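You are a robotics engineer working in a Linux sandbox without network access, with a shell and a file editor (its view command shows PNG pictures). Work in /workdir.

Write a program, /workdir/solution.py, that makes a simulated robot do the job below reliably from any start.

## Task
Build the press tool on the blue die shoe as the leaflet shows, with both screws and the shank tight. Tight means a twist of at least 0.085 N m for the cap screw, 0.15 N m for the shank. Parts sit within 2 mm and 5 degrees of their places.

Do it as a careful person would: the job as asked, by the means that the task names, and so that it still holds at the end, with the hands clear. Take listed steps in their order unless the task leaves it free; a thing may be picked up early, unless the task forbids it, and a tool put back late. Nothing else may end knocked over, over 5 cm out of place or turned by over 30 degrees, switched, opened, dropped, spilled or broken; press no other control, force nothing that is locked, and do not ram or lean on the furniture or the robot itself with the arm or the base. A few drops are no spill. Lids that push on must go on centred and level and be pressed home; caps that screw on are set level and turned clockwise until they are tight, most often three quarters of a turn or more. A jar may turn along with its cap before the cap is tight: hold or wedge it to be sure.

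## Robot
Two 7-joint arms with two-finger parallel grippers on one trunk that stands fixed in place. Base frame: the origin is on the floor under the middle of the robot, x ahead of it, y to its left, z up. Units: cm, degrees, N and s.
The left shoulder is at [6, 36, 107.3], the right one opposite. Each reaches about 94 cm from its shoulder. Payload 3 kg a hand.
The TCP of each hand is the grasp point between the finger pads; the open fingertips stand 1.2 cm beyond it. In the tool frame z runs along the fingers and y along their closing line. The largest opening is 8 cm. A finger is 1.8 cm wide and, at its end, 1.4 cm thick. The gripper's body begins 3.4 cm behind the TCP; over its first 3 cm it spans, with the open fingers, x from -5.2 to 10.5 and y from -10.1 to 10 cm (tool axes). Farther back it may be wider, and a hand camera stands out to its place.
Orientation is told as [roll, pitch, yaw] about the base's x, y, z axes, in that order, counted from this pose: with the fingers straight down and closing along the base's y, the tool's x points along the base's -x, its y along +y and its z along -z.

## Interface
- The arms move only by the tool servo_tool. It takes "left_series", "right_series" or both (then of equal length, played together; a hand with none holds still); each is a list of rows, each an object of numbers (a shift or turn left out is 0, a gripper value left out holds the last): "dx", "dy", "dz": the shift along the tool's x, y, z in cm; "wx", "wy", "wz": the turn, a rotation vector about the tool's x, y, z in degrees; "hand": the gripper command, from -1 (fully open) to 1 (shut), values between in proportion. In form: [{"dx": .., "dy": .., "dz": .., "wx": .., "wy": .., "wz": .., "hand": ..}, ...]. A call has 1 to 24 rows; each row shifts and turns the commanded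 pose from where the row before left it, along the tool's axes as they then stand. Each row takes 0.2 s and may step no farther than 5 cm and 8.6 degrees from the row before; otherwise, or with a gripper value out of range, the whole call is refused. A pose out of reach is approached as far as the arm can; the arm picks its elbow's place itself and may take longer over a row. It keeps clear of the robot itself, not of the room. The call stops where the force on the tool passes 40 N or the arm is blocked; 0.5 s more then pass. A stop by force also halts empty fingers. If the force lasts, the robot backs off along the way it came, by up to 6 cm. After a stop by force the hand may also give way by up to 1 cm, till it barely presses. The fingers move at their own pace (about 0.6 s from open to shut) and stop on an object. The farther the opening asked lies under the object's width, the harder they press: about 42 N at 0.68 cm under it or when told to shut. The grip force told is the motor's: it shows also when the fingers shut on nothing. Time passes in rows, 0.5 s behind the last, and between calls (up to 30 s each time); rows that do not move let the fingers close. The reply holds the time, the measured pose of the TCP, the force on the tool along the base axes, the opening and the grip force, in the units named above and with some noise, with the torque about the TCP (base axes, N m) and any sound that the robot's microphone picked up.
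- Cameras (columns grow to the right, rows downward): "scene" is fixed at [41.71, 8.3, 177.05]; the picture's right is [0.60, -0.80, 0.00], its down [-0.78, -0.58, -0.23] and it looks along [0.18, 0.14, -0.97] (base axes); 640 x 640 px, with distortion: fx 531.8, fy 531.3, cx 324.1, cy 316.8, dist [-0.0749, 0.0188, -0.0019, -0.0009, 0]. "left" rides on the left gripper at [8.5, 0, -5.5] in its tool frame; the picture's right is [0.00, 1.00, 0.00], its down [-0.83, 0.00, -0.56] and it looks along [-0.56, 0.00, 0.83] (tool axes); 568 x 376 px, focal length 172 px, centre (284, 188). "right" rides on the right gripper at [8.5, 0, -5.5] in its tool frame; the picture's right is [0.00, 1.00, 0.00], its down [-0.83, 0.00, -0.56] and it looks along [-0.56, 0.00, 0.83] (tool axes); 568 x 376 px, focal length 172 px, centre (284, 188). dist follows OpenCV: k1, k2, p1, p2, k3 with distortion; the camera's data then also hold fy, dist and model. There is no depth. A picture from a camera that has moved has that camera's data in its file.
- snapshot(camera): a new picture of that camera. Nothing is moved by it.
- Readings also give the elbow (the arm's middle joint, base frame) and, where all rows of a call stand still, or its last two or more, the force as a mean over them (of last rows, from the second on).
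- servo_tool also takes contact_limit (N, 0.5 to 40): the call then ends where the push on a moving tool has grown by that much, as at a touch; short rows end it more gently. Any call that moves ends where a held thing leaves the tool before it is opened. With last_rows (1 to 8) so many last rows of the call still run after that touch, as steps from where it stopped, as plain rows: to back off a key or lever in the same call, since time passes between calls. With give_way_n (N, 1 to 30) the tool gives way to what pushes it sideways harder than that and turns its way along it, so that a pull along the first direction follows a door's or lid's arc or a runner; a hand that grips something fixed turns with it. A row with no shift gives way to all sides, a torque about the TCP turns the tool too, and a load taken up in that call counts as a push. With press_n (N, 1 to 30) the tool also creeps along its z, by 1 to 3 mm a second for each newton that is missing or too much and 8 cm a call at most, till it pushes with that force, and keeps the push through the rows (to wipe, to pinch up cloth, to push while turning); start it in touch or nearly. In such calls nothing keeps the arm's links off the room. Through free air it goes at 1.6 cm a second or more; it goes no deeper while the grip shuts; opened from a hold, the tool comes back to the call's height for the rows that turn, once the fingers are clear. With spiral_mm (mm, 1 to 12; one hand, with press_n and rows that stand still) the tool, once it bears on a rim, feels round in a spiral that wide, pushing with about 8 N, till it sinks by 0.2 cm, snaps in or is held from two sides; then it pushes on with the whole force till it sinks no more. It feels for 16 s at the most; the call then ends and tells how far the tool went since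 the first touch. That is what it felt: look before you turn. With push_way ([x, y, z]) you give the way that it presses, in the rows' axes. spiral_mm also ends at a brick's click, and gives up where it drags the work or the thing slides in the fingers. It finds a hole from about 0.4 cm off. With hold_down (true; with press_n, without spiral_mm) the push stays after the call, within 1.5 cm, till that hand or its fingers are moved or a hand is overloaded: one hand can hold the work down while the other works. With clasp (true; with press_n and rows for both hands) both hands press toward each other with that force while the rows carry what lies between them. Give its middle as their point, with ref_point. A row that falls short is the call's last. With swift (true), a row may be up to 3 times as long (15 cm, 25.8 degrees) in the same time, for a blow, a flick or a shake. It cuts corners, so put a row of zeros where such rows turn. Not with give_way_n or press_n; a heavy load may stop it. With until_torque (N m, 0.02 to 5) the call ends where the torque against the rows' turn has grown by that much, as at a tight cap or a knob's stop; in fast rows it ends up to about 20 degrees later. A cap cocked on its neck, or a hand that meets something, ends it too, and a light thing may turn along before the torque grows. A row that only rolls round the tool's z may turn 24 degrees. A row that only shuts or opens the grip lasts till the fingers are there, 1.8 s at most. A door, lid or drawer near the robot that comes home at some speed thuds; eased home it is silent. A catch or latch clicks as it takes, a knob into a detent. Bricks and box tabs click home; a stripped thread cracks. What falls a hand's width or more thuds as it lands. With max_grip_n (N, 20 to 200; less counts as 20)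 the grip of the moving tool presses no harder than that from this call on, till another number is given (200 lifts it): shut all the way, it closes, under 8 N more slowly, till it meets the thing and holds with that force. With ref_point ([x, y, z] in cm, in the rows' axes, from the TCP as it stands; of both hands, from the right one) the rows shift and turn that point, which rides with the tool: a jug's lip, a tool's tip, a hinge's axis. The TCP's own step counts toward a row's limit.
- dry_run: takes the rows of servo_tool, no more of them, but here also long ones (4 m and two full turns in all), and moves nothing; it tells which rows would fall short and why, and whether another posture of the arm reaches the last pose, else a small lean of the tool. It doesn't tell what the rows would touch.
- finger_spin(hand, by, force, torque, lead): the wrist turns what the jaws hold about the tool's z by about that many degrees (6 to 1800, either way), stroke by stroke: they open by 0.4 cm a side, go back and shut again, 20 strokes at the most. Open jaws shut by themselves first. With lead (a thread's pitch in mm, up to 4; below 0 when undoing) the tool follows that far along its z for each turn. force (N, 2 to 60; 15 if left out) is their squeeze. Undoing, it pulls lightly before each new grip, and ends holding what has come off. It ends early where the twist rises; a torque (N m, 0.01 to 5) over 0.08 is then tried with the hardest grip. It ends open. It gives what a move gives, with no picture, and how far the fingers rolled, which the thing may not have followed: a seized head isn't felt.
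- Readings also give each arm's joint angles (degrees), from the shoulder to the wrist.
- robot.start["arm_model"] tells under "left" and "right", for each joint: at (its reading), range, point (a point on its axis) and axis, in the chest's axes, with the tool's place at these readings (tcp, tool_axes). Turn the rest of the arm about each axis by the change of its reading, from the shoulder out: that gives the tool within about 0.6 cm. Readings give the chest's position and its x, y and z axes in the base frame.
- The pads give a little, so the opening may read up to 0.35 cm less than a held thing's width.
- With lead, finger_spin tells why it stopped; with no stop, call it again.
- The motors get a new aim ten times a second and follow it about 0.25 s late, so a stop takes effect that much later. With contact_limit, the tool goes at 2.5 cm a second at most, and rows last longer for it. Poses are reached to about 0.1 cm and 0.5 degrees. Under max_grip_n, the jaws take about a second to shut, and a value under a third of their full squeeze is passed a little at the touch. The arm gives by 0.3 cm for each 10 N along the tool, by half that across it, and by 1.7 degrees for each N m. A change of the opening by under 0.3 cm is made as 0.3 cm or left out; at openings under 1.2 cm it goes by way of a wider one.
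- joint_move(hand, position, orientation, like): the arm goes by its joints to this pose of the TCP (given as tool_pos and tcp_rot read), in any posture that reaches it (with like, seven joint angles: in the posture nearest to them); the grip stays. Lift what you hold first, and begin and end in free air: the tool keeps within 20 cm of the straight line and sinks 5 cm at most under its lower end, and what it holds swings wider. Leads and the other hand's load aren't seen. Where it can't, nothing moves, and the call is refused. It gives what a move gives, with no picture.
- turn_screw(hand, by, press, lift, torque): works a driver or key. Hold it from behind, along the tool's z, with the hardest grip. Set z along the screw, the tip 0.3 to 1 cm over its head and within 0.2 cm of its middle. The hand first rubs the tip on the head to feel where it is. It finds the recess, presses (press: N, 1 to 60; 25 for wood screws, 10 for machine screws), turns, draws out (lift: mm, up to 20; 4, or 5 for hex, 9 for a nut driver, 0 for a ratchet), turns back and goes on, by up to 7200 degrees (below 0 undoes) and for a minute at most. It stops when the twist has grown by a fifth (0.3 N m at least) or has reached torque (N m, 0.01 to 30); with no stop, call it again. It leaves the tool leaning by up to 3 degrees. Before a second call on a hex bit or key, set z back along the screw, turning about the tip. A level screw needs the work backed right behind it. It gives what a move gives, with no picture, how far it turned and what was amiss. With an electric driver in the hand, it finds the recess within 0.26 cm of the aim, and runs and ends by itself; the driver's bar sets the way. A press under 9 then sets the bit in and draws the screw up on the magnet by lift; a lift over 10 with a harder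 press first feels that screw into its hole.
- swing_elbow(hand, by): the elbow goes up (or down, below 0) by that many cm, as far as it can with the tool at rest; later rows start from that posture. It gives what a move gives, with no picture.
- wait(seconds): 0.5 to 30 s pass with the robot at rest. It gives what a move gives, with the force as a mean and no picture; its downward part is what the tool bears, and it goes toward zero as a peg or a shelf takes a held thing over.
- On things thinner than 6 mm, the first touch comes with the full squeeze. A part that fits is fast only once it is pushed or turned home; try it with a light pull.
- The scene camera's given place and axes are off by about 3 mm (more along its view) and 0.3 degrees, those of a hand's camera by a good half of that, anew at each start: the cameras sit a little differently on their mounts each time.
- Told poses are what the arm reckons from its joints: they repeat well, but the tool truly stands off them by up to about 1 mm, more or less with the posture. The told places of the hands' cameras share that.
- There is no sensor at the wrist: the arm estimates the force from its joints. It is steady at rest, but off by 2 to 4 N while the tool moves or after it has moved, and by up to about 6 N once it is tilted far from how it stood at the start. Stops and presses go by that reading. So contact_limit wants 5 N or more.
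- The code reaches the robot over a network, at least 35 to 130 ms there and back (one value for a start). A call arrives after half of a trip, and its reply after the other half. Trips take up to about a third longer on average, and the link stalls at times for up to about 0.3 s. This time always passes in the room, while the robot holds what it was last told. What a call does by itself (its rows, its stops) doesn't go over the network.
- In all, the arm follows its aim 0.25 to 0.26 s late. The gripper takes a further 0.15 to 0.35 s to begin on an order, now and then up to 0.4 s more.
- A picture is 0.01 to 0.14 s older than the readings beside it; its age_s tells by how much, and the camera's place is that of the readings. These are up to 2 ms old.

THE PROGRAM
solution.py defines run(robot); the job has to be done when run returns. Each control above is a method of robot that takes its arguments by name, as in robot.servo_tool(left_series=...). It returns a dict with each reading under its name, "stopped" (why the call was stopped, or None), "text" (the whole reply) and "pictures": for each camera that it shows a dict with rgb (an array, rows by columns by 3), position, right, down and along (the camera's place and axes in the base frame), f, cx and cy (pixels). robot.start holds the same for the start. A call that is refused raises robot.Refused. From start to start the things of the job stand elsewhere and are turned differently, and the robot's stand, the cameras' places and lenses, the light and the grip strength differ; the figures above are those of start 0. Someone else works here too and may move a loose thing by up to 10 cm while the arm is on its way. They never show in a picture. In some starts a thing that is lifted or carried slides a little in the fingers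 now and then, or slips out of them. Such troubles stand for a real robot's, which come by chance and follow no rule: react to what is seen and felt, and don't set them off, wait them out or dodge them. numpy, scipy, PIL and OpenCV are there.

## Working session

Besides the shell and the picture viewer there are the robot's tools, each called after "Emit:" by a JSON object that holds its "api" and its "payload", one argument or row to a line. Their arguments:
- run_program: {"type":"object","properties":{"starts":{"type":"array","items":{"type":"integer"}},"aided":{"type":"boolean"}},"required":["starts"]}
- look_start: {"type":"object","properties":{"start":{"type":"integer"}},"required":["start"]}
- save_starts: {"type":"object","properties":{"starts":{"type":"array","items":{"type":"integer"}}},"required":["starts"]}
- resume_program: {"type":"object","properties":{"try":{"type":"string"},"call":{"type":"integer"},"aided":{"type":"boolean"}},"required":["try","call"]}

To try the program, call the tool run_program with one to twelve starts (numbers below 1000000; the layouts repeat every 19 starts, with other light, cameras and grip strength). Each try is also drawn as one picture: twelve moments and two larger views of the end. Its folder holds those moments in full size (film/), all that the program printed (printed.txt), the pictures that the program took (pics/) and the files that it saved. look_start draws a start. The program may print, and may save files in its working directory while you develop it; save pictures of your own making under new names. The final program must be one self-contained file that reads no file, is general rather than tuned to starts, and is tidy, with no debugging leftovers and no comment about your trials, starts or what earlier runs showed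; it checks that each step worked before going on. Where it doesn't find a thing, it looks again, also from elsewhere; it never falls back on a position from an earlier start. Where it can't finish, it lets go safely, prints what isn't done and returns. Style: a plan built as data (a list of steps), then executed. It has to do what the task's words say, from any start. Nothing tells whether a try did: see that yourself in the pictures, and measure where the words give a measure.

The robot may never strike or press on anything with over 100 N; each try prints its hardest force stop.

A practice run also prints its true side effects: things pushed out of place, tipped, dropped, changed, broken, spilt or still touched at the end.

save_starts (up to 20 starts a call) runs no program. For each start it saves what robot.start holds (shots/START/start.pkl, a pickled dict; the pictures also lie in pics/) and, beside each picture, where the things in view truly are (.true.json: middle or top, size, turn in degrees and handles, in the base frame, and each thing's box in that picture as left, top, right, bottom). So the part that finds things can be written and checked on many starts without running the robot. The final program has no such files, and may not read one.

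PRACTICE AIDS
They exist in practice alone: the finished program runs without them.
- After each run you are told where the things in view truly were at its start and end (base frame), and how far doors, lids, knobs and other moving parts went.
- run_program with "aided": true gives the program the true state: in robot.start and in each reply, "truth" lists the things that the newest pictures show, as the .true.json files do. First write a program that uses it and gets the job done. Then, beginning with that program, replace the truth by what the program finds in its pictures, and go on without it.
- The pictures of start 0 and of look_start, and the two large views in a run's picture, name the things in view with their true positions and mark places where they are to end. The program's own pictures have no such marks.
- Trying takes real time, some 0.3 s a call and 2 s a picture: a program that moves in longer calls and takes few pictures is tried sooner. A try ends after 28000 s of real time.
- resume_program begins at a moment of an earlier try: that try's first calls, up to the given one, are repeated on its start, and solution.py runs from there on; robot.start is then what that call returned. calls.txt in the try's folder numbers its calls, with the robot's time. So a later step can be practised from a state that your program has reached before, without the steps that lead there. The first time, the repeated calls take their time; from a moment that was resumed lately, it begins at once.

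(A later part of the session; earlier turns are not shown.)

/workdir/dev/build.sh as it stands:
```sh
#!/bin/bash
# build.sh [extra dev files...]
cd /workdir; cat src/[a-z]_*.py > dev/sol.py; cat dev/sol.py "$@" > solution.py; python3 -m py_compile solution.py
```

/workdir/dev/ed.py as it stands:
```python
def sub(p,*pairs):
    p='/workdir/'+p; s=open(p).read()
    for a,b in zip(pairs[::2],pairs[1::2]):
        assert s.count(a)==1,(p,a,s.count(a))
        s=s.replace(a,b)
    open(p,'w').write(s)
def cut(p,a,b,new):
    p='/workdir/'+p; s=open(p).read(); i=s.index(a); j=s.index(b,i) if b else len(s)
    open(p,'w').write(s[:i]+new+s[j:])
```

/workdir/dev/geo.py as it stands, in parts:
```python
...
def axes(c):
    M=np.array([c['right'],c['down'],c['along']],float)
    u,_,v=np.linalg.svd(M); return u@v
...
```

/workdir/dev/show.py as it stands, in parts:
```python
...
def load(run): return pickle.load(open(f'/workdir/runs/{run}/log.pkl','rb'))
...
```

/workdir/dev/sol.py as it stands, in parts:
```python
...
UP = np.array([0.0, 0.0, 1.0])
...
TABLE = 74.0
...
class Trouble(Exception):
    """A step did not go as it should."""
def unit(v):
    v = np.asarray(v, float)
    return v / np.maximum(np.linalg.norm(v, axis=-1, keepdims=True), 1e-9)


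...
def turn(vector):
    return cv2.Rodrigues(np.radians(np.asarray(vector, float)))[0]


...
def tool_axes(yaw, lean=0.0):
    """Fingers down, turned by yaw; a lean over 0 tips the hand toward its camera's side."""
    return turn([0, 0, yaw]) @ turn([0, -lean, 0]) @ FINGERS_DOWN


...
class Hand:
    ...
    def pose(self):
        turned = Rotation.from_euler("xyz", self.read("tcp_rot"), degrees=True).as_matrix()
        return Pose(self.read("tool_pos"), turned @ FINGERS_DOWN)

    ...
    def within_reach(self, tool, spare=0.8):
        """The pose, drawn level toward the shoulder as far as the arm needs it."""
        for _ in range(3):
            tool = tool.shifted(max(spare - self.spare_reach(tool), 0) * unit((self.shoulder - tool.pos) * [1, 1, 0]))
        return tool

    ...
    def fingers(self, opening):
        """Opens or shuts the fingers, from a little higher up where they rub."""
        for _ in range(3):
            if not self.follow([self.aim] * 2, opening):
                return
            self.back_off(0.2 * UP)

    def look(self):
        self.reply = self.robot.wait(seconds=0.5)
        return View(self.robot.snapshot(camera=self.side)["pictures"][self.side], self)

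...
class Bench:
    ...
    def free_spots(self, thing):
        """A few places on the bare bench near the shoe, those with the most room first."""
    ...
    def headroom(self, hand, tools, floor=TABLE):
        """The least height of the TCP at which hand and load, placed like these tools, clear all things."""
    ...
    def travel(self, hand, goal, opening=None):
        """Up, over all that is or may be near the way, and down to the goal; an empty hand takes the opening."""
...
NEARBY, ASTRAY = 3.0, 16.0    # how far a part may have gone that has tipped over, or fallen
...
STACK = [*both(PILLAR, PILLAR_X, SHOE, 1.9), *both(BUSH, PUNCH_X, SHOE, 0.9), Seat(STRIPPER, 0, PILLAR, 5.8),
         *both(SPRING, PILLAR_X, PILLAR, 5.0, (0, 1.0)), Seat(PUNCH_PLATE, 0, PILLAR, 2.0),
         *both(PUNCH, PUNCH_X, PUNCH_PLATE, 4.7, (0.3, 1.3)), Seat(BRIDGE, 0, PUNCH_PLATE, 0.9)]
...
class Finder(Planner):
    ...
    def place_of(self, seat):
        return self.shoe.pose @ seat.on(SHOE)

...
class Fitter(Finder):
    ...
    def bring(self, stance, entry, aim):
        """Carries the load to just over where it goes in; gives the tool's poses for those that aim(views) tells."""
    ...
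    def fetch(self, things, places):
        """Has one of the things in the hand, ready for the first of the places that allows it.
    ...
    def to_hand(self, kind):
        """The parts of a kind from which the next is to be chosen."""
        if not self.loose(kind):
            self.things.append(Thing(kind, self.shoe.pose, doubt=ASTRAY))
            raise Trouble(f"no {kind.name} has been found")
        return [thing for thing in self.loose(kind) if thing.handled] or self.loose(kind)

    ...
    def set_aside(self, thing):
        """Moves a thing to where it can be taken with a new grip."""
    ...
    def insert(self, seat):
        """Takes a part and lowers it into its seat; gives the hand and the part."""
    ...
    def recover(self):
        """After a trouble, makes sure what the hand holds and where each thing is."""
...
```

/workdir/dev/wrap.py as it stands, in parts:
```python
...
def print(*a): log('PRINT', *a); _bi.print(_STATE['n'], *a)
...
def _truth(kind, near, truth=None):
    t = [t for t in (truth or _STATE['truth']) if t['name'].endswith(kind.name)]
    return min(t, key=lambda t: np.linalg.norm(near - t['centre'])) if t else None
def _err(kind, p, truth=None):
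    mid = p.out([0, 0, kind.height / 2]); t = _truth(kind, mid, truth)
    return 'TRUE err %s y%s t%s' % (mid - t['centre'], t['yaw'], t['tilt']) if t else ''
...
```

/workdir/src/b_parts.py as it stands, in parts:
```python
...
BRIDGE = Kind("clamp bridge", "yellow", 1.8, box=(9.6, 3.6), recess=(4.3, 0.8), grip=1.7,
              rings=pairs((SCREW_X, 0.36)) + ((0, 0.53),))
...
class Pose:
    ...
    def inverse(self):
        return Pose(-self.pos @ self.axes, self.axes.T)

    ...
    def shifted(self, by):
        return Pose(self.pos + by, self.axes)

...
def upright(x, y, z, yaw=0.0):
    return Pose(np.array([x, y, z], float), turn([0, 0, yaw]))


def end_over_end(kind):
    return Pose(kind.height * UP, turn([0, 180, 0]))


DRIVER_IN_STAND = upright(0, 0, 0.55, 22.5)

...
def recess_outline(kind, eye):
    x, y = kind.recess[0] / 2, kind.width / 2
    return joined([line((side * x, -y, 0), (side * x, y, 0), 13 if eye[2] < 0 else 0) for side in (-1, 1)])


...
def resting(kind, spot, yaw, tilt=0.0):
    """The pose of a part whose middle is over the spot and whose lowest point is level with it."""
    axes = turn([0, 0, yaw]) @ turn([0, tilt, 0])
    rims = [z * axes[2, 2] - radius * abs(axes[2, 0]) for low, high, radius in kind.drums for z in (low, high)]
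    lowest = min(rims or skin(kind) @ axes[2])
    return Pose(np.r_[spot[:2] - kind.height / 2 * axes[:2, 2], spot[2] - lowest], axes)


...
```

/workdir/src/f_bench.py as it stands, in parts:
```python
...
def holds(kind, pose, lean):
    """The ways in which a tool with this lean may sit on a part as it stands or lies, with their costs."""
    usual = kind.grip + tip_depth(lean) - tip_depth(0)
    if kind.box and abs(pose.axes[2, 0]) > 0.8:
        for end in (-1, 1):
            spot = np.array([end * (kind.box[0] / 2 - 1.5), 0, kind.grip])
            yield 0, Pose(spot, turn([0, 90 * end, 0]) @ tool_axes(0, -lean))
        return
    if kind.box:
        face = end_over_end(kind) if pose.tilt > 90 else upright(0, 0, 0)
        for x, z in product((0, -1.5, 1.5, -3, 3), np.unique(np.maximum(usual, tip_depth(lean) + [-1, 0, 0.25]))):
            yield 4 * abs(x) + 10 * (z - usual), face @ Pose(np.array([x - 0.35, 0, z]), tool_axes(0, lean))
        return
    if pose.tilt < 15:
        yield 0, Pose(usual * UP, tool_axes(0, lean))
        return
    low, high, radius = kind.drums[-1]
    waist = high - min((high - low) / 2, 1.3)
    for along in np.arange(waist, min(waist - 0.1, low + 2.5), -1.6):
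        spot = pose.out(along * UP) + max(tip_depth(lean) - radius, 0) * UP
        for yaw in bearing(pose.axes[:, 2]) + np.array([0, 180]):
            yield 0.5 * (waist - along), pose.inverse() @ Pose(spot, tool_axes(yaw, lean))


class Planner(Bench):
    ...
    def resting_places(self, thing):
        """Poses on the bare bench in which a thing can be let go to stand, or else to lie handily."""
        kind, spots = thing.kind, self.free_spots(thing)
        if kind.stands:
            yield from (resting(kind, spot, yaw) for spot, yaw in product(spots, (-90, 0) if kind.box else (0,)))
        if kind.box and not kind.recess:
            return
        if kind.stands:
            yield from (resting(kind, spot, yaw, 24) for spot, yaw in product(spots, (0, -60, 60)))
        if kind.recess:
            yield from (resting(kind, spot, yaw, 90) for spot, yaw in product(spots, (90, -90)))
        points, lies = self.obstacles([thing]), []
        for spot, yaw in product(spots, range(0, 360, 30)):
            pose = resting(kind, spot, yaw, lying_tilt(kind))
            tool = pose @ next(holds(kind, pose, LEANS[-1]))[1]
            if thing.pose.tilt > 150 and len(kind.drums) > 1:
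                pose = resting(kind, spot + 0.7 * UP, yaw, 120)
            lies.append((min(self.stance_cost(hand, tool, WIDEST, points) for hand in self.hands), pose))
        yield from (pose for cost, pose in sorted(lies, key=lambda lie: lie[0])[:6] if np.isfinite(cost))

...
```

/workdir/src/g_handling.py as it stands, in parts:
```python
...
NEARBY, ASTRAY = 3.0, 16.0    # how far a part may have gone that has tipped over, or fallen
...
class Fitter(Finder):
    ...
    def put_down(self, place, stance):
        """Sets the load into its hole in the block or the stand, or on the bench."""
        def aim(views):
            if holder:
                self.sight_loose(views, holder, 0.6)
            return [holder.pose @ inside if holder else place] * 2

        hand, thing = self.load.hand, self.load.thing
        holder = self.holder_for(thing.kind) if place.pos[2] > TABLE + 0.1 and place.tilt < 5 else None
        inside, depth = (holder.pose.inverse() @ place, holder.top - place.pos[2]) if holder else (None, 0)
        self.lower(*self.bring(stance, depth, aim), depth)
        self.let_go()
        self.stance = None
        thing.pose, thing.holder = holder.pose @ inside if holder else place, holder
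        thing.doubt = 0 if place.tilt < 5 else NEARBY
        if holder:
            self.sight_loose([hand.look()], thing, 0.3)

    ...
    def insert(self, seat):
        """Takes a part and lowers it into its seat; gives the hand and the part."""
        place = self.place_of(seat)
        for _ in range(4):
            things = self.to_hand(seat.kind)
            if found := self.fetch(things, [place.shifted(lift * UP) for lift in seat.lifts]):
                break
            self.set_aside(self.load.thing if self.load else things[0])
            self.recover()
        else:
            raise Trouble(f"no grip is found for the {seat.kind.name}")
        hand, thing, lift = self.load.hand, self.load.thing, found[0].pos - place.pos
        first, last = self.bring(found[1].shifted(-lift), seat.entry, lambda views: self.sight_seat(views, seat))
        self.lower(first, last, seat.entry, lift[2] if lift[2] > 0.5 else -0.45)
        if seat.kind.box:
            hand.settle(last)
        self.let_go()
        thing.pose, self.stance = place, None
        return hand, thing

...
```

```bash
cd /workdir && cat > dev/exp_tumble.py <<'E'


# ===== practice only: lets the bridge tumble on the bench, to exercise the recovery =====
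_DICE = {}
def _ready(b):
    place = b.place_of(STACK[-1])
    for _ in range(4):
        things = b.to_hand(BRIDGE)
        if found := b.fetch(things, [place]): break
        b.set_aside(b.load.thing if b.load else things[0]); b.recover()
    else: raise Trouble('no grip')
    tools = b.bring(found[1], 2, lambda v: [place] * 2); h = b.load.hand; v = h.look()
    print('READY lean %.0f' % (180 - h.pose.tilt), _err(BRIDGE, h.pose @ b.load.hold.inverse(), v.truth))
    b.stance = None
    if h.pose.tilt < 165 or abs(b.load.hold.pos[0]) > 1.5: b.set_aside(b.load.thing)
def _tumble(b):
    r = _DICE.setdefault('r', np.random.default_rng(int(abs(b.robot.start['left_tool_pos'][0] * 1000))))
    if not b.load: b.fetch(b.to_hand(BRIDGE), [b.place_of(STACK[-1])])
    h, t = b.load.hand, b.load.thing
    spots = b.free_spots(t); spot = spots[r.integers(len(spots))]
    goal = Pose(np.r_[spot[:2], TABLE], tool_axes(0) @ turn([r.choice([-1, 1]) * r.uniform(42, 58), 0, 0]))
    goal.pos[2] = b.headroom(h, [goal]) + r.uniform(0, 2); goal = h.within_reach(goal, 3)
    b.travel(h, goal); h.fingers(7); b.load = None; t.pose = resting(BRIDGE, spot, 0); t.doubt = ASTRAY
    b.travel(h, Pose(goal.pos + 5 * UP, tool_axes(0)), 8); v = h.look(); T = _truth(BRIDGE, spot, v.truth)
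    print('TUMBLED', T and (T['centre'], T['tilt']))
PLAN = PLAN[:2] + [('t', _tumble), ('r', _ready)] * 4
ATTEMPTS = 6
E
dev/build.sh dev/wrap.py dev/exp_tumble.py; python3 -c "import solution"
```

```text
(no output)
```

Emit:
{"api": "run_program", "payload": {
  "starts": [62,63,64,68],
  "aided": true
}}

```text
start 62: the program ran to its end; ended at 502 s after 307 calls; force stops 0; side effects: none; picture: runs/035_start62/film.png
truly, at the start (base frame, cm): guide pillar middle [65.5, 29.1, 79.3], turned -103.0 degrees; die bush middle [61.5, 5.3, 75.1], turned -152.0 degrees; die spring middle [73.7, 21.7, 75.5], turned 176.0 degrees; punch middle [64.5, 24.7, 77.3], turned -103.0 degrees; guide pillar middle [60.8, 30.2, 79.3], turned -103.0 degrees; die bush middle [57.9, 0.0, 75.1], turned -81.0 degrees; die spring middle [88.5, 13.6, 75.5], turned 107.0 degrees; punch middle [59.8, 25.8, 77.3], turned -103.0 degrees; stripper plate middle [61.3, -13.4, 75.8], turned -116.0 degrees; punch plate middle [67.8, -16.6, 76.0], turned -116.0 degrees; clamp bridge middle [74.3, -19.7, 76.3], turned -116.0 degrees; cap screw middle [63.6, 20.8, 76.7], turned -103.0 degrees; cap screw middle [58.9, 21.9, 76.7], turned -103.0 degrees; shank middle [60.1, 16.5, 77.6], turned -103.0 degrees; wooden rest middle [67.8, -16.6, 74.7], turned -116.0 degrees; white tool block middle [61.5, 22.3, 75.3], turned -103.0 degrees
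truly, at the end (base frame, cm): guide pillar middle [65.5, 29.1, 79.3], turned -103.0 degrees; die bush middle [61.5, 5.2, 75.1], turned -151.0 degrees; die spring middle [73.7, 21.7, 75.5], turned 176.0 degrees; punch middle [64.5, 24.7, 77.3], turned -103.0 degrees; guide pillar middle [60.8, 30.2, 79.3], turned -103.0 degrees; die bush middle [58.0, 0.6, 75.1], turned -75.0 degrees; die spring middle [88.5, 13.6, 75.5], turned 107.0 degrees; punch middle [59.8, 25.8, 77.3], turned -103.0 degrees; stripper plate middle [61.3, -13.4, 75.8], turned -116.0 degrees; punch plate middle [67.8, -16.6, 76.0], turned -116.0 degrees; clamp bridge middle [55.1, 7.1, 74.9], turned 0.0 degrees; cap screw middle [63.6, 20.8, 76.7], turned -103.0 degrees; cap screw middle [58.9, 21.9, 76.7], turned -103.0 degrees; shank middle [60.1, 16.5, 77.6], turned -103.0 degrees; white tool block middle [61.5, 22.3, 75.3], turned -103.0 degrees; wooden rest middle [67.8, -16.6, 74.7], turned -116.0 degrees
65 TUMBLED ([54.3, -7.9, 74.9], 0)
114 READY lean 0 TRUE err [ 0.01 -0.02 -0.06] y-90.0 t0
123 TUMBLED ([56.1, -6.7, 75.2], 4)
173 READY lean 0 TRUE err [ 0.07 -0.02 -0.1 ] y-90.0 t1
182 TUMBLED ([55.5, 1.0, 76.5], 159)
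281 READY lean 63 TRUE err [ 0.01 -0.02  0.01] y-90.0 t180
307  "solution.py", line 2101, in attempt
    step(b, name); return _attempt(b, name, *a)
                          ~~~~~~~~^^^^^^^^^^^^^
  File "solution.py", line 2072, in attempt
    action(builder, *details)
    ~~~~~~^^^^^^^^^^^^^^^^^^^
  File "solution.py", line 2209, in _tumble
    h, t = b.load.hand, b.load.thing
           ^^^^^^^^^^^
AttributeError: 'NoneType' object has no attribute 'hand'

start 63: the program ran to its end; ended at 629 s after 369 calls; force stops 0; side effects: none; picture: runs/035_start63/film.png
truly, at the start (base frame, cm): guide pillar middle [54.3, 24.7, 79.3], turned -89.0 degrees; die bush middle [69.7, -3.1, 75.1], turned -24.0 degrees; die spring middle [55.5, 4.1, 75.5], turned -103.0 degrees; punch middle [54.4, 20.2, 77.3], turned -89.0 degrees; guide pillar middle [49.5, 24.6, 79.3], turned -89.0 degrees; die bush middle [72.3, -15.1, 75.1], turned 129.0 degrees; die spring middle [67.3, 24.3, 75.5], turned 25.0 degrees; punch middle [49.6, 20.1, 77.3], turned -89.0 degrees; stripper plate middle [48.2, -33.1, 75.8], turned -108.0 degrees; punch plate middle [55.1, -35.4, 76.0], turned -108.0 degrees; clamp bridge middle [61.9, -37.6, 76.3], turned -108.0 degrees; cap screw middle [54.5, 16.2, 76.7], turned -89.0 degrees; cap screw middle [49.7, 16.1, 76.7], turned -89.0 degrees; shank middle [52.2, 11.2, 77.6], turned -89.0 degrees; hex driver middle [74.8, -33.0, 80.9], turned -111.0 degrees; white tool block middle [52.0, 17.2, 75.3], turned -89.0 degrees
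truly, at the end (base frame, cm): guide pillar middle [54.3, 24.7, 79.3], turned -89.0 degrees; die bush middle [69.7, -3.1, 75.1], turned -24.0 degrees; die spring middle [55.5, 4.1, 75.5], turned -103.0 degrees; punch middle [54.4, 20.2, 77.3], turned -89.0 degrees; guide pillar middle [49.5, 24.6, 79.3], turned -89.0 degrees; die bush middle [72.3, -15.1, 75.1], turned 129.0 degrees; die spring middle [67.3, 24.3, 75.5], turned 25.0 degrees; punch middle [49.6, 20.1, 77.3], turned -89.0 degrees; stripper plate middle [48.2, -33.1, 75.8], turned -108.0 degrees; punch plate middle [55.1, -35.4, 76.0], turned -108.0 degrees; clamp bridge middle [67.2, 5.2, 74.9], turned -31.0 degrees; cap screw middle [54.5, 16.2, 76.7], turned -89.0 degrees; cap screw middle [49.7, 16.1, 76.7], turned -89.0 degrees; shank middle [52.2, 11.2, 77.6], turned -89.0 degrees; white tool block middle [52.0, 17.2, 75.3], turned -89.0 degrees; hex driver middle [74.8, -33.0, 80.9], turned -111.0 degrees
62 TUMBLED ([63.0, -1.1, 75.8], 90)
167 r: the left arm did not get there: stopped in row 5 (left hand): the held thing left the tool
344 READY lean 0 TRUE err [ 0.02 -0.01  0.11] y-90.0 t180
347 t: the left arm did not get there: stopped in row 19 (left hand): the held thing left the tool
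369  "solution.py", line 2101, in attempt
    step(b, name); return _attempt(b, name, *a)
                          ~~~~~~~~^^^^^^^^^^^^^
  File "solution.py", line 2072, in attempt
    action(builder, *details)
    ~~~~~~^^^^^^^^^^^^^^^^^^^
  File "solution.py", line 2209, in _tumble
    h, t = b.load.hand, b.load.thing
           ^^^^^^^^^^^
AttributeError: 'NoneType' object has no attribute 'hand'

start 64: the program ran to its end; ended at 1037 s after 625 calls; force stops 0; side effects: none; picture: runs/035_start64/film.png
truly, at the start (base frame, cm): guide pillar middle [56.2, 31.7, 79.3], turned -115.0 degrees; die bush middle [52.9, 10.1, 75.1], turned 76.0 degrees; die spring middle [69.8, 6.6, 75.5], turned 34.0 degrees; punch middle [54.3, 27.6, 77.3], turned -115.0 degrees; guide pillar middle [51.9, 33.7, 79.3], turned -115.0 degrees; die bush middle [54.3, 1.1, 75.1], turned -19.0 degrees; die spring middle [49.5, -1.9, 75.5], turned 17.0 degrees; punch middle [49.9, 29.6, 77.3], turned -115.0 degrees; stripper plate middle [48.1, -18.4, 75.8], turned -108.0 degrees; punch plate middle [54.9, -20.6, 76.0], turned -108.0 degrees; clamp bridge middle [61.8, -22.9, 76.3], turned -108.0 degrees; cap screw middle [52.6, 24.0, 76.7], turned -115.0 degrees; cap screw middle [48.2, 26.0, 76.7], turned -115.0 degrees; shank middle [48.3, 20.5, 77.6], turned -115.0 degrees; wooden rest middle [54.9, -20.6, 74.7], turned -108.0 degrees; white tool block middle [50.8, 25.9, 75.3], turned -115.0 degrees
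truly, at the end (base frame, cm): guide pillar middle [56.2, 31.7, 79.3], turned -115.0 degrees; die bush middle [53.0, 10.0, 75.1], turned 73.0 degrees; die spring middle [69.8, 6.6, 75.5], turned 34.0 degrees; punch middle [54.3, 27.6, 77.3], turned -115.0 degrees; guide pillar middle [51.9, 33.7, 79.3], turned -115.0 degrees; die bush middle [54.3, 1.1, 75.1], turned -19.0 degrees; die spring middle [49.5, -1.9, 75.5], turned 17.0 degrees; punch middle [49.9, 29.6, 77.3], turned -115.0 degrees; stripper plate middle [48.1, -18.4, 75.8], turned -108.0 degrees; punch plate middle [54.9, -20.6, 76.0], turned -108.0 degrees; clamp bridge middle [65.7, 23.0, 74.9], turned -90.0 degrees; cap screw middle [52.6, 24.0, 76.7], turned -115.0 degrees; cap screw middle [48.2, 26.0, 76.7], turned -115.0 degrees; shank middle [48.3, 20.5, 77.6], turned -115.0 degrees; white tool block middle [50.8, 25.9, 75.3], turned -115.0 degrees; leaflet middle [89.5, 5.4, 87.3], turned -82.0 degrees
61 TUMBLED ([50.4, 10.9, 75.6], 24)
129 READY lean 0 TRUE err [ 0.04 -0.    0.05] y-90.0 t0
138 TUMBLED ([70.0, 23.0, 74.9], 180)
303 READY lean 48 TRUE err [-0.01 -0.05 -0.04] y90.0 t180
341 TUMBLED ([66.0, 20.9, 75.8], 90)
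435 READY lean 0 TRUE err [-0.05 -0.09  0.07] y90.0 t0
444 TUMBLED ([60.5, 24.3, 74.9], 180)
607 READY lean 47 TRUE err [ 0.01 -0.06 -0.01] y-90.0 t180
622 The press tool is built.
625 END pi24.0 pi36.2 bu7.3 bu6.9 pl24.2y-18 sp10.0 sp12.6 pl24.2y-18 pu25.3 pu28.1 br23.2/180y0 sc21.3 sc27.9 sh23.8

start 68: the program ran to its end; ended at 323 s after 184 calls; force stops 0; side effects: none; picture: runs/035_start68/film.png
truly, at the start (base frame, cm): guide pillar middle [69.5, 39.9, 79.3], turned -74.0 degrees; die bush middle [75.2, -4.7, 75.1], turned -127.0 degrees; die spring middle [49.1, 8.8, 75.5], turned 61.0 degrees; punch middle [70.7, 35.5, 77.3], turned -74.0 degrees; guide pillar middle [64.9, 38.5, 79.3], turned -74.0 degrees; die bush middle [54.2, 16.8, 75.1], turned -138.0 degrees; die spring middle [49.7, 32.1, 75.5], turned 51.0 degrees; punch middle [66.1, 34.2, 77.3], turned -74.0 degrees; stripper plate middle [52.3, -18.7, 75.8], turned -100.0 degrees; punch plate middle [59.4, -19.9, 76.0], turned -100.0 degrees; clamp bridge middle [66.5, -21.2, 76.3], turned -100.0 degrees; cap screw middle [71.9, 31.7, 76.7], turned -74.0 degrees; cap screw middle [67.3, 30.4, 76.7], turned -74.0 degrees; shank middle [71.0, 26.2, 77.6], turned -74.0 degrees; white tool block middle [69.3, 32.0, 75.3], turned -74.0 degrees; wooden rest middle [59.4, -19.9, 74.7], turned -100.0 degrees
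truly, at the end (base frame, cm): guide pillar middle [69.5, 39.9, 79.3], turned -74.0 degrees; die bush middle [75.2, -4.7, 75.1], turned -127.0 degrees; die spring middle [49.1, 8.8, 75.5], turned 61.0 degrees; punch middle [70.7, 35.5, 77.3], turned -74.0 degrees; guide pillar middle [64.9, 38.5, 79.3], turned -74.0 degrees; die bush middle [54.3, 18.7, 75.1], turned -123.0 degrees; die spring middle [49.7, 32.1, 75.5], turned 51.0 degrees; punch middle [66.1, 34.2, 77.3], turned -74.0 degrees; stripper plate middle [52.3, -18.7, 75.8], turned -100.0 degrees; punch plate middle [59.4, -19.9, 76.0], turned -100.0 degrees; clamp bridge middle [53.0, 1.3, 74.9], turned 0.0 degrees; cap screw middle [71.9, 31.7, 76.7], turned -74.0 degrees; cap screw middle [67.3, 30.4, 76.7], turned -74.0 degrees; shank middle [71.0, 26.2, 77.6], turned -74.0 degrees; wooden rest middle [59.4, -19.9, 74.7], turned -100.0 degrees; new wheel middle [65.0, 67.0, 75.6], turned -90.0 degrees
60 TUMBLED ([56.3, 14.9, 74.9], 180)
158 READY lean 63 TRUE err [0.08 0.02 0.18] y90.0 t180
184  "solution.py", line 2101, in attempt
    step(b, name); return _attempt(b, name, *a)
                          ~~~~~~~~^^^^^^^^^^^^^
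  File "solution.py", line 2072, in attempt
    action(builder, *details)
    ~~~~~~^^^^^^^^^^^^^^^^^^^
  File "solution.py", line 2209, in _tumble
    h, t = b.load.hand, b.load.thing
           ^^^^^^^^^^^
AttributeError: 'NoneType' object has no attribute 'hand'
```

```bash
cd /workdir && for s in 68 64 63; do echo == $s; grep -E "LOCATE|PLAN|PRINT|SLID|push" runs/035_start$s/log.txt | awk -v s=$s 's!=64 || ($1>135 && $1<440)' | cut -c1-170 | sed 's/clamp bridge//; s/  */ /g'; done
```

```text
== 68
36 t60 PLAN right cost 0.0 [ 66.18 -21.72 77.1 ] yaw 80 lean -0 [65.99 1.65 84.4 ] yaw 90 lean -0
60 t106 PRINT TUMBLED ([56.3, 14.9, 74.9], 180)
69 t116 LOCATE [63, 66, 69] spread 16.0 score 0.83 [56.36 14.88 74.9 ] tilt 180 TRUE err [ 0.06 -0.02 -0. ] y-179.0 t180
78 t130 LOCATE [72, 75, 78] spread 3.0 score 0.80 [56.35 15.03 74.9 ] tilt 180 TRUE err [ 0.05 0.13 -0. ] y-179.0 t180
83 t146 PLAN left cost 25.8 [57.5 15.04 75.99] yaw 1 lean -42 [53.82 2.27 79.95] yaw -90 lean 48
123 t216 LOCATE [117, 120, 123] spread 3.0 score 0.86 [53.8 1.16 78.8 ] tilt 90 TRUE err [ 0. -0.04 0. ] y90.0 t90
129 t229 PLAN right cost 26.2 [53.8 1.96 82.1 ] yaw 90 lean -27 [65.99 -1.3 84.4 ] yaw 90 lean 63
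158 t283 PRINT READY lean 63 TRUE err [0.08 0.02 0.18] y90.0 t180
184 t322 LOCATE [178, 181, 184] spread 3.0 score 0.87 [53.03 1.33 74.9 ] tilt 180 TRUE err [ 0.03 0.03 -0. ] y0.0 t180
184 t322 PRINT "solution.py", line 2101, in attempt
== 64
138 t237 PRINT TUMBLED ([70.0, 23.0, 74.9], 180)
151 t259 LOCATE [145, 148, 151] spread 16.0 score 0.92 [69.98 23.03 74.9 ] tilt 180 TRUE err [-0.02 0.03 -0. ] y180.0 t180
160 t272 LOCATE [154, 157, 160] spread 3.0 score 0.92 [69.98 23.01 74.9 ] tilt 180 TRUE err [-0.02 0.01 -0. ] y180.0 t180
162 t272 PLAN left cost 16.6 [69.63 23.01 75.98] yaw -0 lean 27 [65.7 21.88 79.15] yaw -90 lean -63
186 t315 SLID [-2. -0. 0.59] [-0. 12. -0.] TRUE err [-1.72 0.11 -0.8 ] y-17.0 t105
203 t342 LOCATE [197, 200, 203] spread 3.0 score 0.41 [65.93 27.8 74.9 ] tilt 180 TRUE err [ 0.23 -0.8 -0. ] y90.0 t180
213 t355 LOCATE [207, 210, 213] spread 16.0 score 0.91 [65.64 28.58 74.9 ] tilt 180 TRUE err [-0.06 -0.02 -0. ] y90.0 t180
222 t368 LOCATE [216, 219, 222] spread 3.0 score 0.92 [65.65 28.54 74.9 ] tilt 180 TRUE err [-0.05 -0.06 -0. ] y90.0 t180
225 t368 PLAN left cost 26.2 [65.65 27.39 75.99] yaw -90 lean -42 [69.66 18.11 79.95] yaw -90 lean 48
269 t450 LOCATE [263, 266, 269] spread 3.0 score 0.86 [69.65 17.03 78.8 ] tilt 90 TRUE err [-0.05 -0.07 0. ] y90.0 t90
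271 t450 PLAN left cost 16.0 [69.66 17.83 82.1 ] yaw -90 lean 42 [60.99 -1.33 84.4 ] yaw -90 lean -48
303 t510 PRINT READY lean 48 TRUE err [-0.01 -0.05 -0.04] y90.0 t180
318 t539 PLAN left cost 0.1 [65.7 23.31 75.7 ] yaw -90 lean -0 [60.99 2.32 84.4 ] yaw -90 lean -0
341 t575 PRINT TUMBLED ([66.0, 20.9, 75.8], 90)
350 t586 LOCATE [344, 347, 350] spread 16.0 score 0.78 [66.05 20.93 75.85] tilt 90 TRUE err [0.05 0.03 0.05] y180.0 t90
359 t599 LOCATE [353, 356, 359] spread 3.0 score 0.72 [66.02 20.87 75.86] tilt 90 TRUE err [ 0.02 -0.03 0.06] y180.0 t90
369 t613 LOCATE [363, 366, 369] spread 34 score 0.79 [66. 20.95 76.35] tilt 90 TRUE err [0. 0.05 0.55] y180.0 t90
378 t628 LOCATE [372, 375, 378] spread 3.0 score 0.72 [66.04 20.87 75.84] tilt 90 TRUE err [ 0.04 -0.03 0.04] y180.0 t90
389 t645 LOCATE [383, 386, 389] spread 3.0 score -0.18 [61.04 1.93 83.6 ] tilt 0 TRUE err [ -4.96 -18.97 7.8 ] y180.0 t90
393 t658 feel<push l contact=8 [66.06, 23.74, 77.98] [-0.3, -0.1, -90.0] F [-2.5, 3.2, 0.0] Tz -0.1 w 0.0 31.3 ey 28 J21/37/-9 
394 t661 feel<push l contact=10 [66.02, 19.85, 77.9] [-0.3, -0.1, -90.1] F [-0.7, 2.6, 0.7] Tz -0.05 w 0.0 30.7 ey 26 J25/39/-10 
395 t662 back_off<push l [66.08, 20.54, 78.93] [-0.2, -0.1, -90.0] F [-1.4, 2.2, 0.0] Tz -0.03 w 0.0 31.7 ey 26 J25/37/-10 
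405 t675 LOCATE [399, 402, 405] spread 3.0 score 1.02 [66. 18.26 74.9 ] tilt 0 TRUE err [-0. -0.04 0. ] y180.0 t0
405 t675 PLAN left cost 0.6 [65.65 18.26 75.7 ] yaw -0 lean -0 [60.99 2.32 84.4 ] yaw -90 lean -0
435 t722 PRINT READY lean 0 TRUE err [-0.05 -0.09 0.07] y90.0 t0
== 63
38 t61 PLAN right cost 0.1 [ 61.53 -37.88 77.1 ] yaw 72 lean -0 [ 61.05 -13.36 84.4 ] yaw 90 lean -0
62 t106 PRINT TUMBLED ([63.0, -1.1, 75.8], 90)
73 t126 LOCATE [67, 70, 73] spread 16.0 score 0.73 [63.08 -1.05 75.9 ] tilt 91 TRUE err [0.08 0.05 0.1 ] y170.0 t90
84 t143 LOCATE [78, 81, 84] spread 3.0 score 0.66 [63.03 -1.12 75.88] tilt 91 TRUE err [ 0.03 -0.02 0.08] y170.0 t90
94 t156 LOCATE [88, 91, 94] spread 3.0 score 0.78 [63.01 -1.16 75.89] tilt 89 TRUE err [ 0.01 -0.06 0.09] y170.0 t90
99 t176 feel<push r contact=8 [62.52, -3.95, 78.11] [0.0, -0.2, 80.2] F [0.9, 0.3, 2.8] Tz 0.08 w 0.0 21.0 ey -23 J29/41/0 
100 t178 feel<push r contact=10 [62.74, -2.81, 78.11] [0.0, -0.2, 80.2] F [0.8, -0.7, 2.3] Tz 0.01 w 0.0 21.1 ey -22 J30/42/0 !! stopped in row 4 (right hand): touch
101 t179 back_off<push r [62.57, -3.37, 79.06] [-0.1, -0.3, 80.2] F [0.2, 0.4, 0.8] Tz -0.03 w 0.0 21.8 ey -23 J29/41/0 
111 t192 LOCATE [105, 108, 111] spread 3.0 score 0.41 [62.98 -0.65 76.67] tilt 89 TRUE err [-0.02 0.45 0.87] y170.0 t90
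121 t205 LOCATE [115, 118, 121] spread 16.0 score 0.72 [62.89 -0.96 75.88] tilt 86 TRUE err [-0.11 0.14 0.08] y170.0 t90
130 t218 LOCATE [124, 127, 130] spread 3.0 score 0.80 [62.94 -1.05 75.78] tilt 90 TRUE err [-0.06 0.05 -0.02] y170.0 t90
137 t240 feel<push l contact=8 [62.47, -3.9, 77.85] [0.4, 0.2, -99.8] F [-1.2, 0.9, 0.4] Tz 0.09 w 0.0 23.3 ey 21 J29/48/6 
138 t244 feel<push l contact=10 [63.62, 2.83, 77.87] [0.4, 0.2, -99.8] F [0.8, 1.0, -1.5] Tz 0.13 w 0.0 23.3 ey 24 J23/44/6 
139 t245 back_off<push l [63.46, 2.23, 78.87] [0.4, 0.2, -99.7] F [0.5, 0.1, -1.7] Tz -0.19 w 0.0 23.6 ey 24 J24/43/6 
149 t258 LOCATE [143, 146, 149] spread 3.0 score 1.00 [63.46 1.5 74.9 ] tilt 0 TRUE err [ 0.06 -0.1 0. ] y170.0 t0
149 t258 PLAN left cost 5.7 [63.12 1.56 75.7 ] yaw -10 lean -0 [ 61.05 -12.66 84.4 ] yaw -90 lean -0
167 t287 PRINT r: the left arm did not get there: stopped in row 5 (left hand): the held thing left the tool
179 t301 LOCATE [173, 176, 179] spread 16.0 score 0.90 [64.79 8.6 74.9 ] tilt 180 TRUE err [ 0.09 -0. -0. ] y170.0 t180
188 t314 LOCATE [182, 185, 188] spread 3.0 score 0.90 [64.74 8.53 74.9 ] tilt 180 TRUE err [ 0.04 -0.07 -0. ] y170.0 t180
190 t314 PLAN left cost 26.7 [66.56 8.21 75.98] yaw -190 lean 27 [67.68 8.02 80.65] yaw -90 lean -63
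214 t366 SLID [ 0.16 -0. 2.04] [-0. 22. -0.] TRUE err [-0.41 1.41 -0.75] y31.0 t118
232 t396 LOCATE [226, 229, 232] spread 3.0 score 0.92 [67.65 12.08 74.9 ] tilt 180 TRUE err [ 0.05 -0.02 -0. ] y-90.0 t180
234 t396 PLAN left cost 27.9 [67.65 9.43 75.99] yaw -90 lean -42 [67.68 10.19 81.45] yaw -90 lean 48
277 t475 LOCATE [271, 274, 277] spread 3.0 score 0.87 [67.67 8.99 78.8 ] tilt 90 TRUE err [ 0.07 -0.01 0. ] y-90.0 t90
279 t475 PLAN left cost 19.1 [67.67 9.79 82.1 ] yaw -90 lean 42 [ 44.58 -12.68 75.7 ] yaw -180 lean -48
314 t547 PLAN left cost 0.7 [ 48.23 -12.68 75.7 ] yaw -180 lean -0 [ 61.05 -12.66 84.4 ] yaw -90 lean -0
344 t592 PRINT READY lean 0 TRUE err [ 0.02 -0.01 0.11] y-90.0 t180
347 t599 PRINT t: the left arm did not get there: stopped in row 19 (left hand): the held thing left the tool
360 t617 LOCATE [354, 357, 360] spread 16.0 score 0.90 [67.32 5.26 74.9 ] tilt 180 TRUE err [ 0.12 0.06 -0. ] y-31.0 t180
369 t629 LOCATE [363, 366, 369] spread 3.0 score 0.90 [67.29 5.29 74.9 ] tilt 180 TRUE err [ 0.09 0.09 -0. ] y-31.0 t180
369 t629 PRINT "solution.py", line 2101, in attempt
```

```bash
cd /workdir && python3 dev/show.py 035_start68 /tmp/a.png 4 1.5 140,90,430,330 117 120 123 133 035_start64:183 035_start64:186 035_start64:248 035_start64:251 2>&1 | tail -1; python3 - <<'E'
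import sys; sys.path.insert(0,'/workdir/dev')
from show import *
print([n for n in load('035_start68')['views'] if 80<n<160],[n for n in load('035_start64')['views'] if 160<n<300])
E
```

```text
KeyError: 133
[86, 89, 92, 96, 103, 106, 117, 120, 123, 132, 135, 138, 141, 149, 152, 158] [165, 169, 172, 176, 183, 186, 197, 200, 203, 207, 210, 213, 216, 219, 222, 229, 232, 235, 239, 248, 251, 263, 266, 269, 275, 278, 281, 285, 294, 297]
```

```bash
cd /workdir && python3 dev/show.py 035_start68 /tmp/a.png 4 1.4 140,60,430,330 117 120 123 141 035_start64:183 035_start64:186 035_start64:248 035_start64:294
```

```text
(no output)
```

View /tmp/a.png

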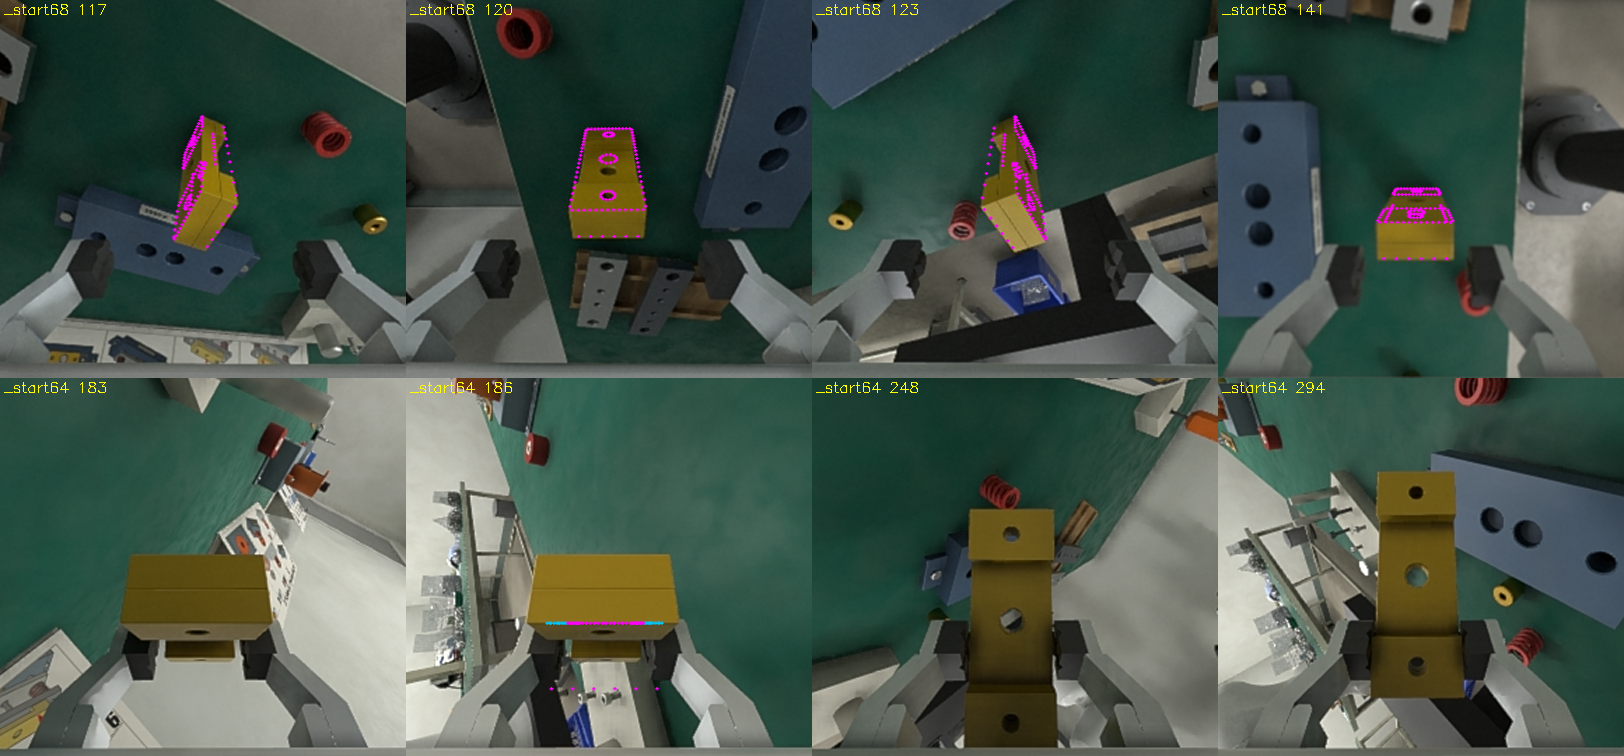

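```bash
cd /workdir && grep -hE "PLAN (clamp|punch plate|stripper)" runs/02[368]_*/log.txt runs/033*/log.txt | awk '{print $4,$NF}' | sort | uniq -c | tr '\n' ';'; echo; grep -E "SLID (clamp|punch plate|stripper)" runs/02[689]_*/log.txt runs/03[013]*/log.txt | cut -c6-170; cat dev/t_slide.py | cut -c1-220
```

```text
     26 clamp -0;      4 clamp 14;      2 clamp 20;      3 clamp 8;     35 punch -0;      2 punch 14;     26 stripper -0;      2 stripper 14;      8 stripper 8;
026_start29/log.txt:488 t837 SLID punch plate [0.03 0.   0.41] [-0.  2. -0.] TRUE err [ 0.01 -0.04 -0.12] y169.0 t1
028_start101/log.txt:388 t633 SLID punch plate [0.03 0.   0.51] [-0.  2.  0.] 
028_start102/log.txt:224 t368 SLID stripper plate [ 0.03 -0.    0.41] [-0.  2.  0.] 
028_start102/log.txt:376 t626 SLID punch plate [0.  0.  0.8] [0. 0. 0.] 
028_start108/log.txt:447 t719 SLID punch plate [ 0.03 -0.    0.71] [ 0.  2. -0.] 
029_start39/log.txt:408 t675 SLID punch plate [-0.15  0.    0.1 ] [0. 0. 0.] TRUE err [-0.06 -0.01  0.08] y-180.0 t1
029_start44/log.txt:589 t961 SLID clamp bridge [-0.3 -0.   0.6] [0. 0. 0.] TRUE err [ 0.37 -0.06 -0.1 ] y167.0 t3
029_start53/log.txt:367 t574 SLID stripper plate [0.03 0.   0.51] [ 0.  2. -0.] TRUE err [ 0.04  0.   -0.01] y174.0 t2
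029_start54/log.txt:388 t623 SLID punch plate [3.86 0.   1.87] [ 0. 24.  0.] TRUE err [ 3.63  0.58 -1.96] y-19.0 t36
029_start56/log.txt:258 t415 SLID stripper plate [ 0.03 -0.    0.61] [-0.  2.  0.] TRUE err [ 0.05 -0.04 -0.11] y168.0 t1
031_start56/log.txt:793 t1317 SLID clamp bridge [1.91 0.   2.67] [-0. 18.  0.] TRUE err [-1.65 -1.3  -2.42] y-12.0 t40
031_start58/log.txt:382 t623 SLID punch plate [ 0.03 -0.    0.61] [-0.  2.  0.] TRUE err [ 0.02 -0.02 -0.08] y176.0 t2
031_start60/log.txt:420 t669 SLID stripper plate [-0.83 -0.    2.59] [ 0. 20. -0.] TRUE err [ 1.32  0.14 -1.71] y8.0 t49
031_start61/log.txt:354 t592 SLID punch plate [-0.15  0.    0.4 ] [0. 0. 0.] TRUE err [ 0.09  0.   -0.  ] y166.0 t2
031_start61/log.txt:488 t800 SLID clamp bridge [-0.16  0.    0.7 ] [0. 0. 0.] TRUE err [ 0.11 -0.07 -0.06] y166.0 t1
033_start115/log.txt:494 t814 SLID clamp bridge [-0.3 -0.   0.4] [0. 0. 0.] TRUE err [ 0.34  0.07 -0.18] y176.0 t2
import os; os.environ['OMP_NUM_THREADS']=os.environ['OPENBLAS_NUM_THREADS']='1'
import sys,time,glob; sys.path.insert(0,'/workdir/dev')
from show import *
from multiprocessing import Pool
np.set_printoptions(precision=2, suppress=True, linewidth=200); cv2.setNumThreads(1)
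def cases(run):
    d=load(run)
    if 'slides' in d:
        for s in d['slides']:
            vs=[view(d,n) for n in s['n']]; yield KINDS[s['kind']],vs,Pose(*s['held'])
        return
    F=[f for f in d['fits'] if f['who'].startswith('check_load')]
    for a,b in zip(F,F[1:]):
        if b['n'][0]-a['n'][0]!=2 or a['kind']!=b['kind']: continue
        kind=KINDS[a['kind']]; vs=[view(d,f['n'][0]) for f in (a,a if kind is BUSH else b)]
        yield kind,vs,between_pads(kind,vs[0].tool.inverse()@Pose(*a['prior']))
def job(run):
    out=[]
    for kind,vs,held0 in cases(run):
        T=[t for t in vs[1].truth if t['name']==kind.name]
        def err(h):
            m=(vs[1].tool@h).out([0,0,kind.height/2]); return min((m-t['centre'] for t in T),key=np.linalg.norm) if T else np.zeros(3)
        for fake in (0,0.6):
            held=held0.shifted(fake*vs[1].tool.axes[2]); p=find_slide(vs,kind,held)
            out.append((fake,np.linalg.norm(err(p))>.3 or (not fake and p is not held),'%s %d %s fake %.1f slid=%d %s -> %s %s'%(run[1:3]+run[9:],vs[0].n,kind.name[-6:],fake,p is not held,err(held),err(p),np.array(getatt
    return out
if __name__=='__main__':
    R=sum(Pool(2).map(job,[r.split('/')[-1] for r in sorted(glob.glob('/workdir/runs/'+sys.argv[1]))]),[])
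    print(len(R)); [print(r[2]) for r in sorted(R) if r[1]]
```

```bash
cd /workdir && cat > /tmp/e.py <<'E'
import sys; sys.path.insert(0,'/workdir/dev')
from ed import sub
sub('src/b_parts.py','13 if eye[2] < 0 else 0)','13 * (unit(eye)[2] < -0.25))')
sub('src/b_parts.py','''DRIVER_IN_STAND = ''','''def on_end(kind, pose):
    return bool(kind.box) and abs(pose.axes[2, 0]) > 0.8


DRIVER_IN_STAND = ''')
sub('src/f_bench.py','if kind.box and abs(pose.axes[2, 0]) > 0.8:','if on_end(kind, pose):')
sub('src/f_bench.py','''        face = end_over_end(kind) if pose.tilt > 90 else upright(0, 0, 0)
''','''        face, cost = (end_over_end(kind), max(lean, 0)) if pose.tilt > 90 else (upright(0, 0, 0), 0)
''')
sub('src/f_bench.py','yield 4 * abs(x) + 10 * (z - usual), face','yield cost + 4 * abs(x) + 10 * (z - usual), face')
sub('src/f_bench.py','''            yield 0, Pose(spot, turn([0, 90 * end, 0])''','''            yield max(lean, 0), Pose(spot, turn([0, 90 * end, 0])''')
sub('src/d_locate.py','''        if kind.recess:
            pose = max(''','''        if kind.recess and not on_end(kind, pose):
            pose = max(''')
sub('src/g_handling.py','thing.doubt = 0 if place.tilt < 5 else NEARBY','thing.doubt = NEARBY if place.tilt > 5 or thing.kind.box else 0')
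sub('src/g_handling.py','''            if found := self.fetch(things, [place.shifted(lift * UP) for lift in seat.lifts]):
''','''            lifts = () if on_end(seat.kind, things[0].pose) else seat.lifts
            if found := self.fetch(things, [place.shifted(lift * UP) for lift in lifts]):
''')
sub('dev/exp_tumble.py',"b.fetch(things, [place]): break","b.fetch(things, [place] * (not on_end(BRIDGE, things[0].pose))): break")
E
python3 /tmp/e.py; dev/build.sh; timeout 500 python3 dev/fake.py all 0 1 B q | cut -c1-150
```

```text
layout 0 ok drops 0 pushes 0 calls 497 11s
layout 1 ok drops 1 pushes 0 calls 564 15s
layout 2 ok drops 0 pushes 0 calls 523 17s
layout 3 ok drops 1 pushes 0 calls 569 16s
layout 4 ok drops 1 pushes 0 calls 569 16s
layout 5 ok drops 1 pushes 1 calls 591 16s
layout 6 ok drops 1 pushes 0 calls 567 14s
layout 7 ok drops 0 pushes 0 calls 498 15s
layout 8 ok drops 0 pushes 0 calls 498 12s
layout 9 ok drops 1 pushes 0 calls 596 18s
layout 10 ok drops 0 pushes 0 calls 522 12s
layout 11 ok drops 1 pushes 0 calls 583 20s
layout 12 ok drops 1 pushes 0 calls 589 14s
layout 13 FAIL drops 1 pushes 0 calls 349 96s
  DROP clamp bridge at [83.5 -3.2 74. ] tilt 180
put in the clamp bridge: the clamp bridge cannot be reached where it is
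Not done: put in the clamp bridge; put in the left cap screw; put in the right cap screw; line up the bridge; 
layout 14 ok drops 1 pushes 0 calls 610 19s
layout 15 ok drops 1 pushes 0 calls 573 17s
layout 16 ok drops 0 pushes 0 calls 493 10s
layout 17 ok drops 1 pushes 0 calls 570 16s
layout 18 ok drops 1 pushes 0 calls 596 20s
```

```bash
cd /workdir && mkdir -p /tmp/fk && dev/build.sh dev/wrap.py dev/exp_tumble.py && (for s in 1 2 3; do python3 dev/fake.py all 0.12 $s q > /tmp/fk/$s.txt 2>&1; done >/dev/null 2>&1 &) ; sleep 5
```

```text
(no output)
```

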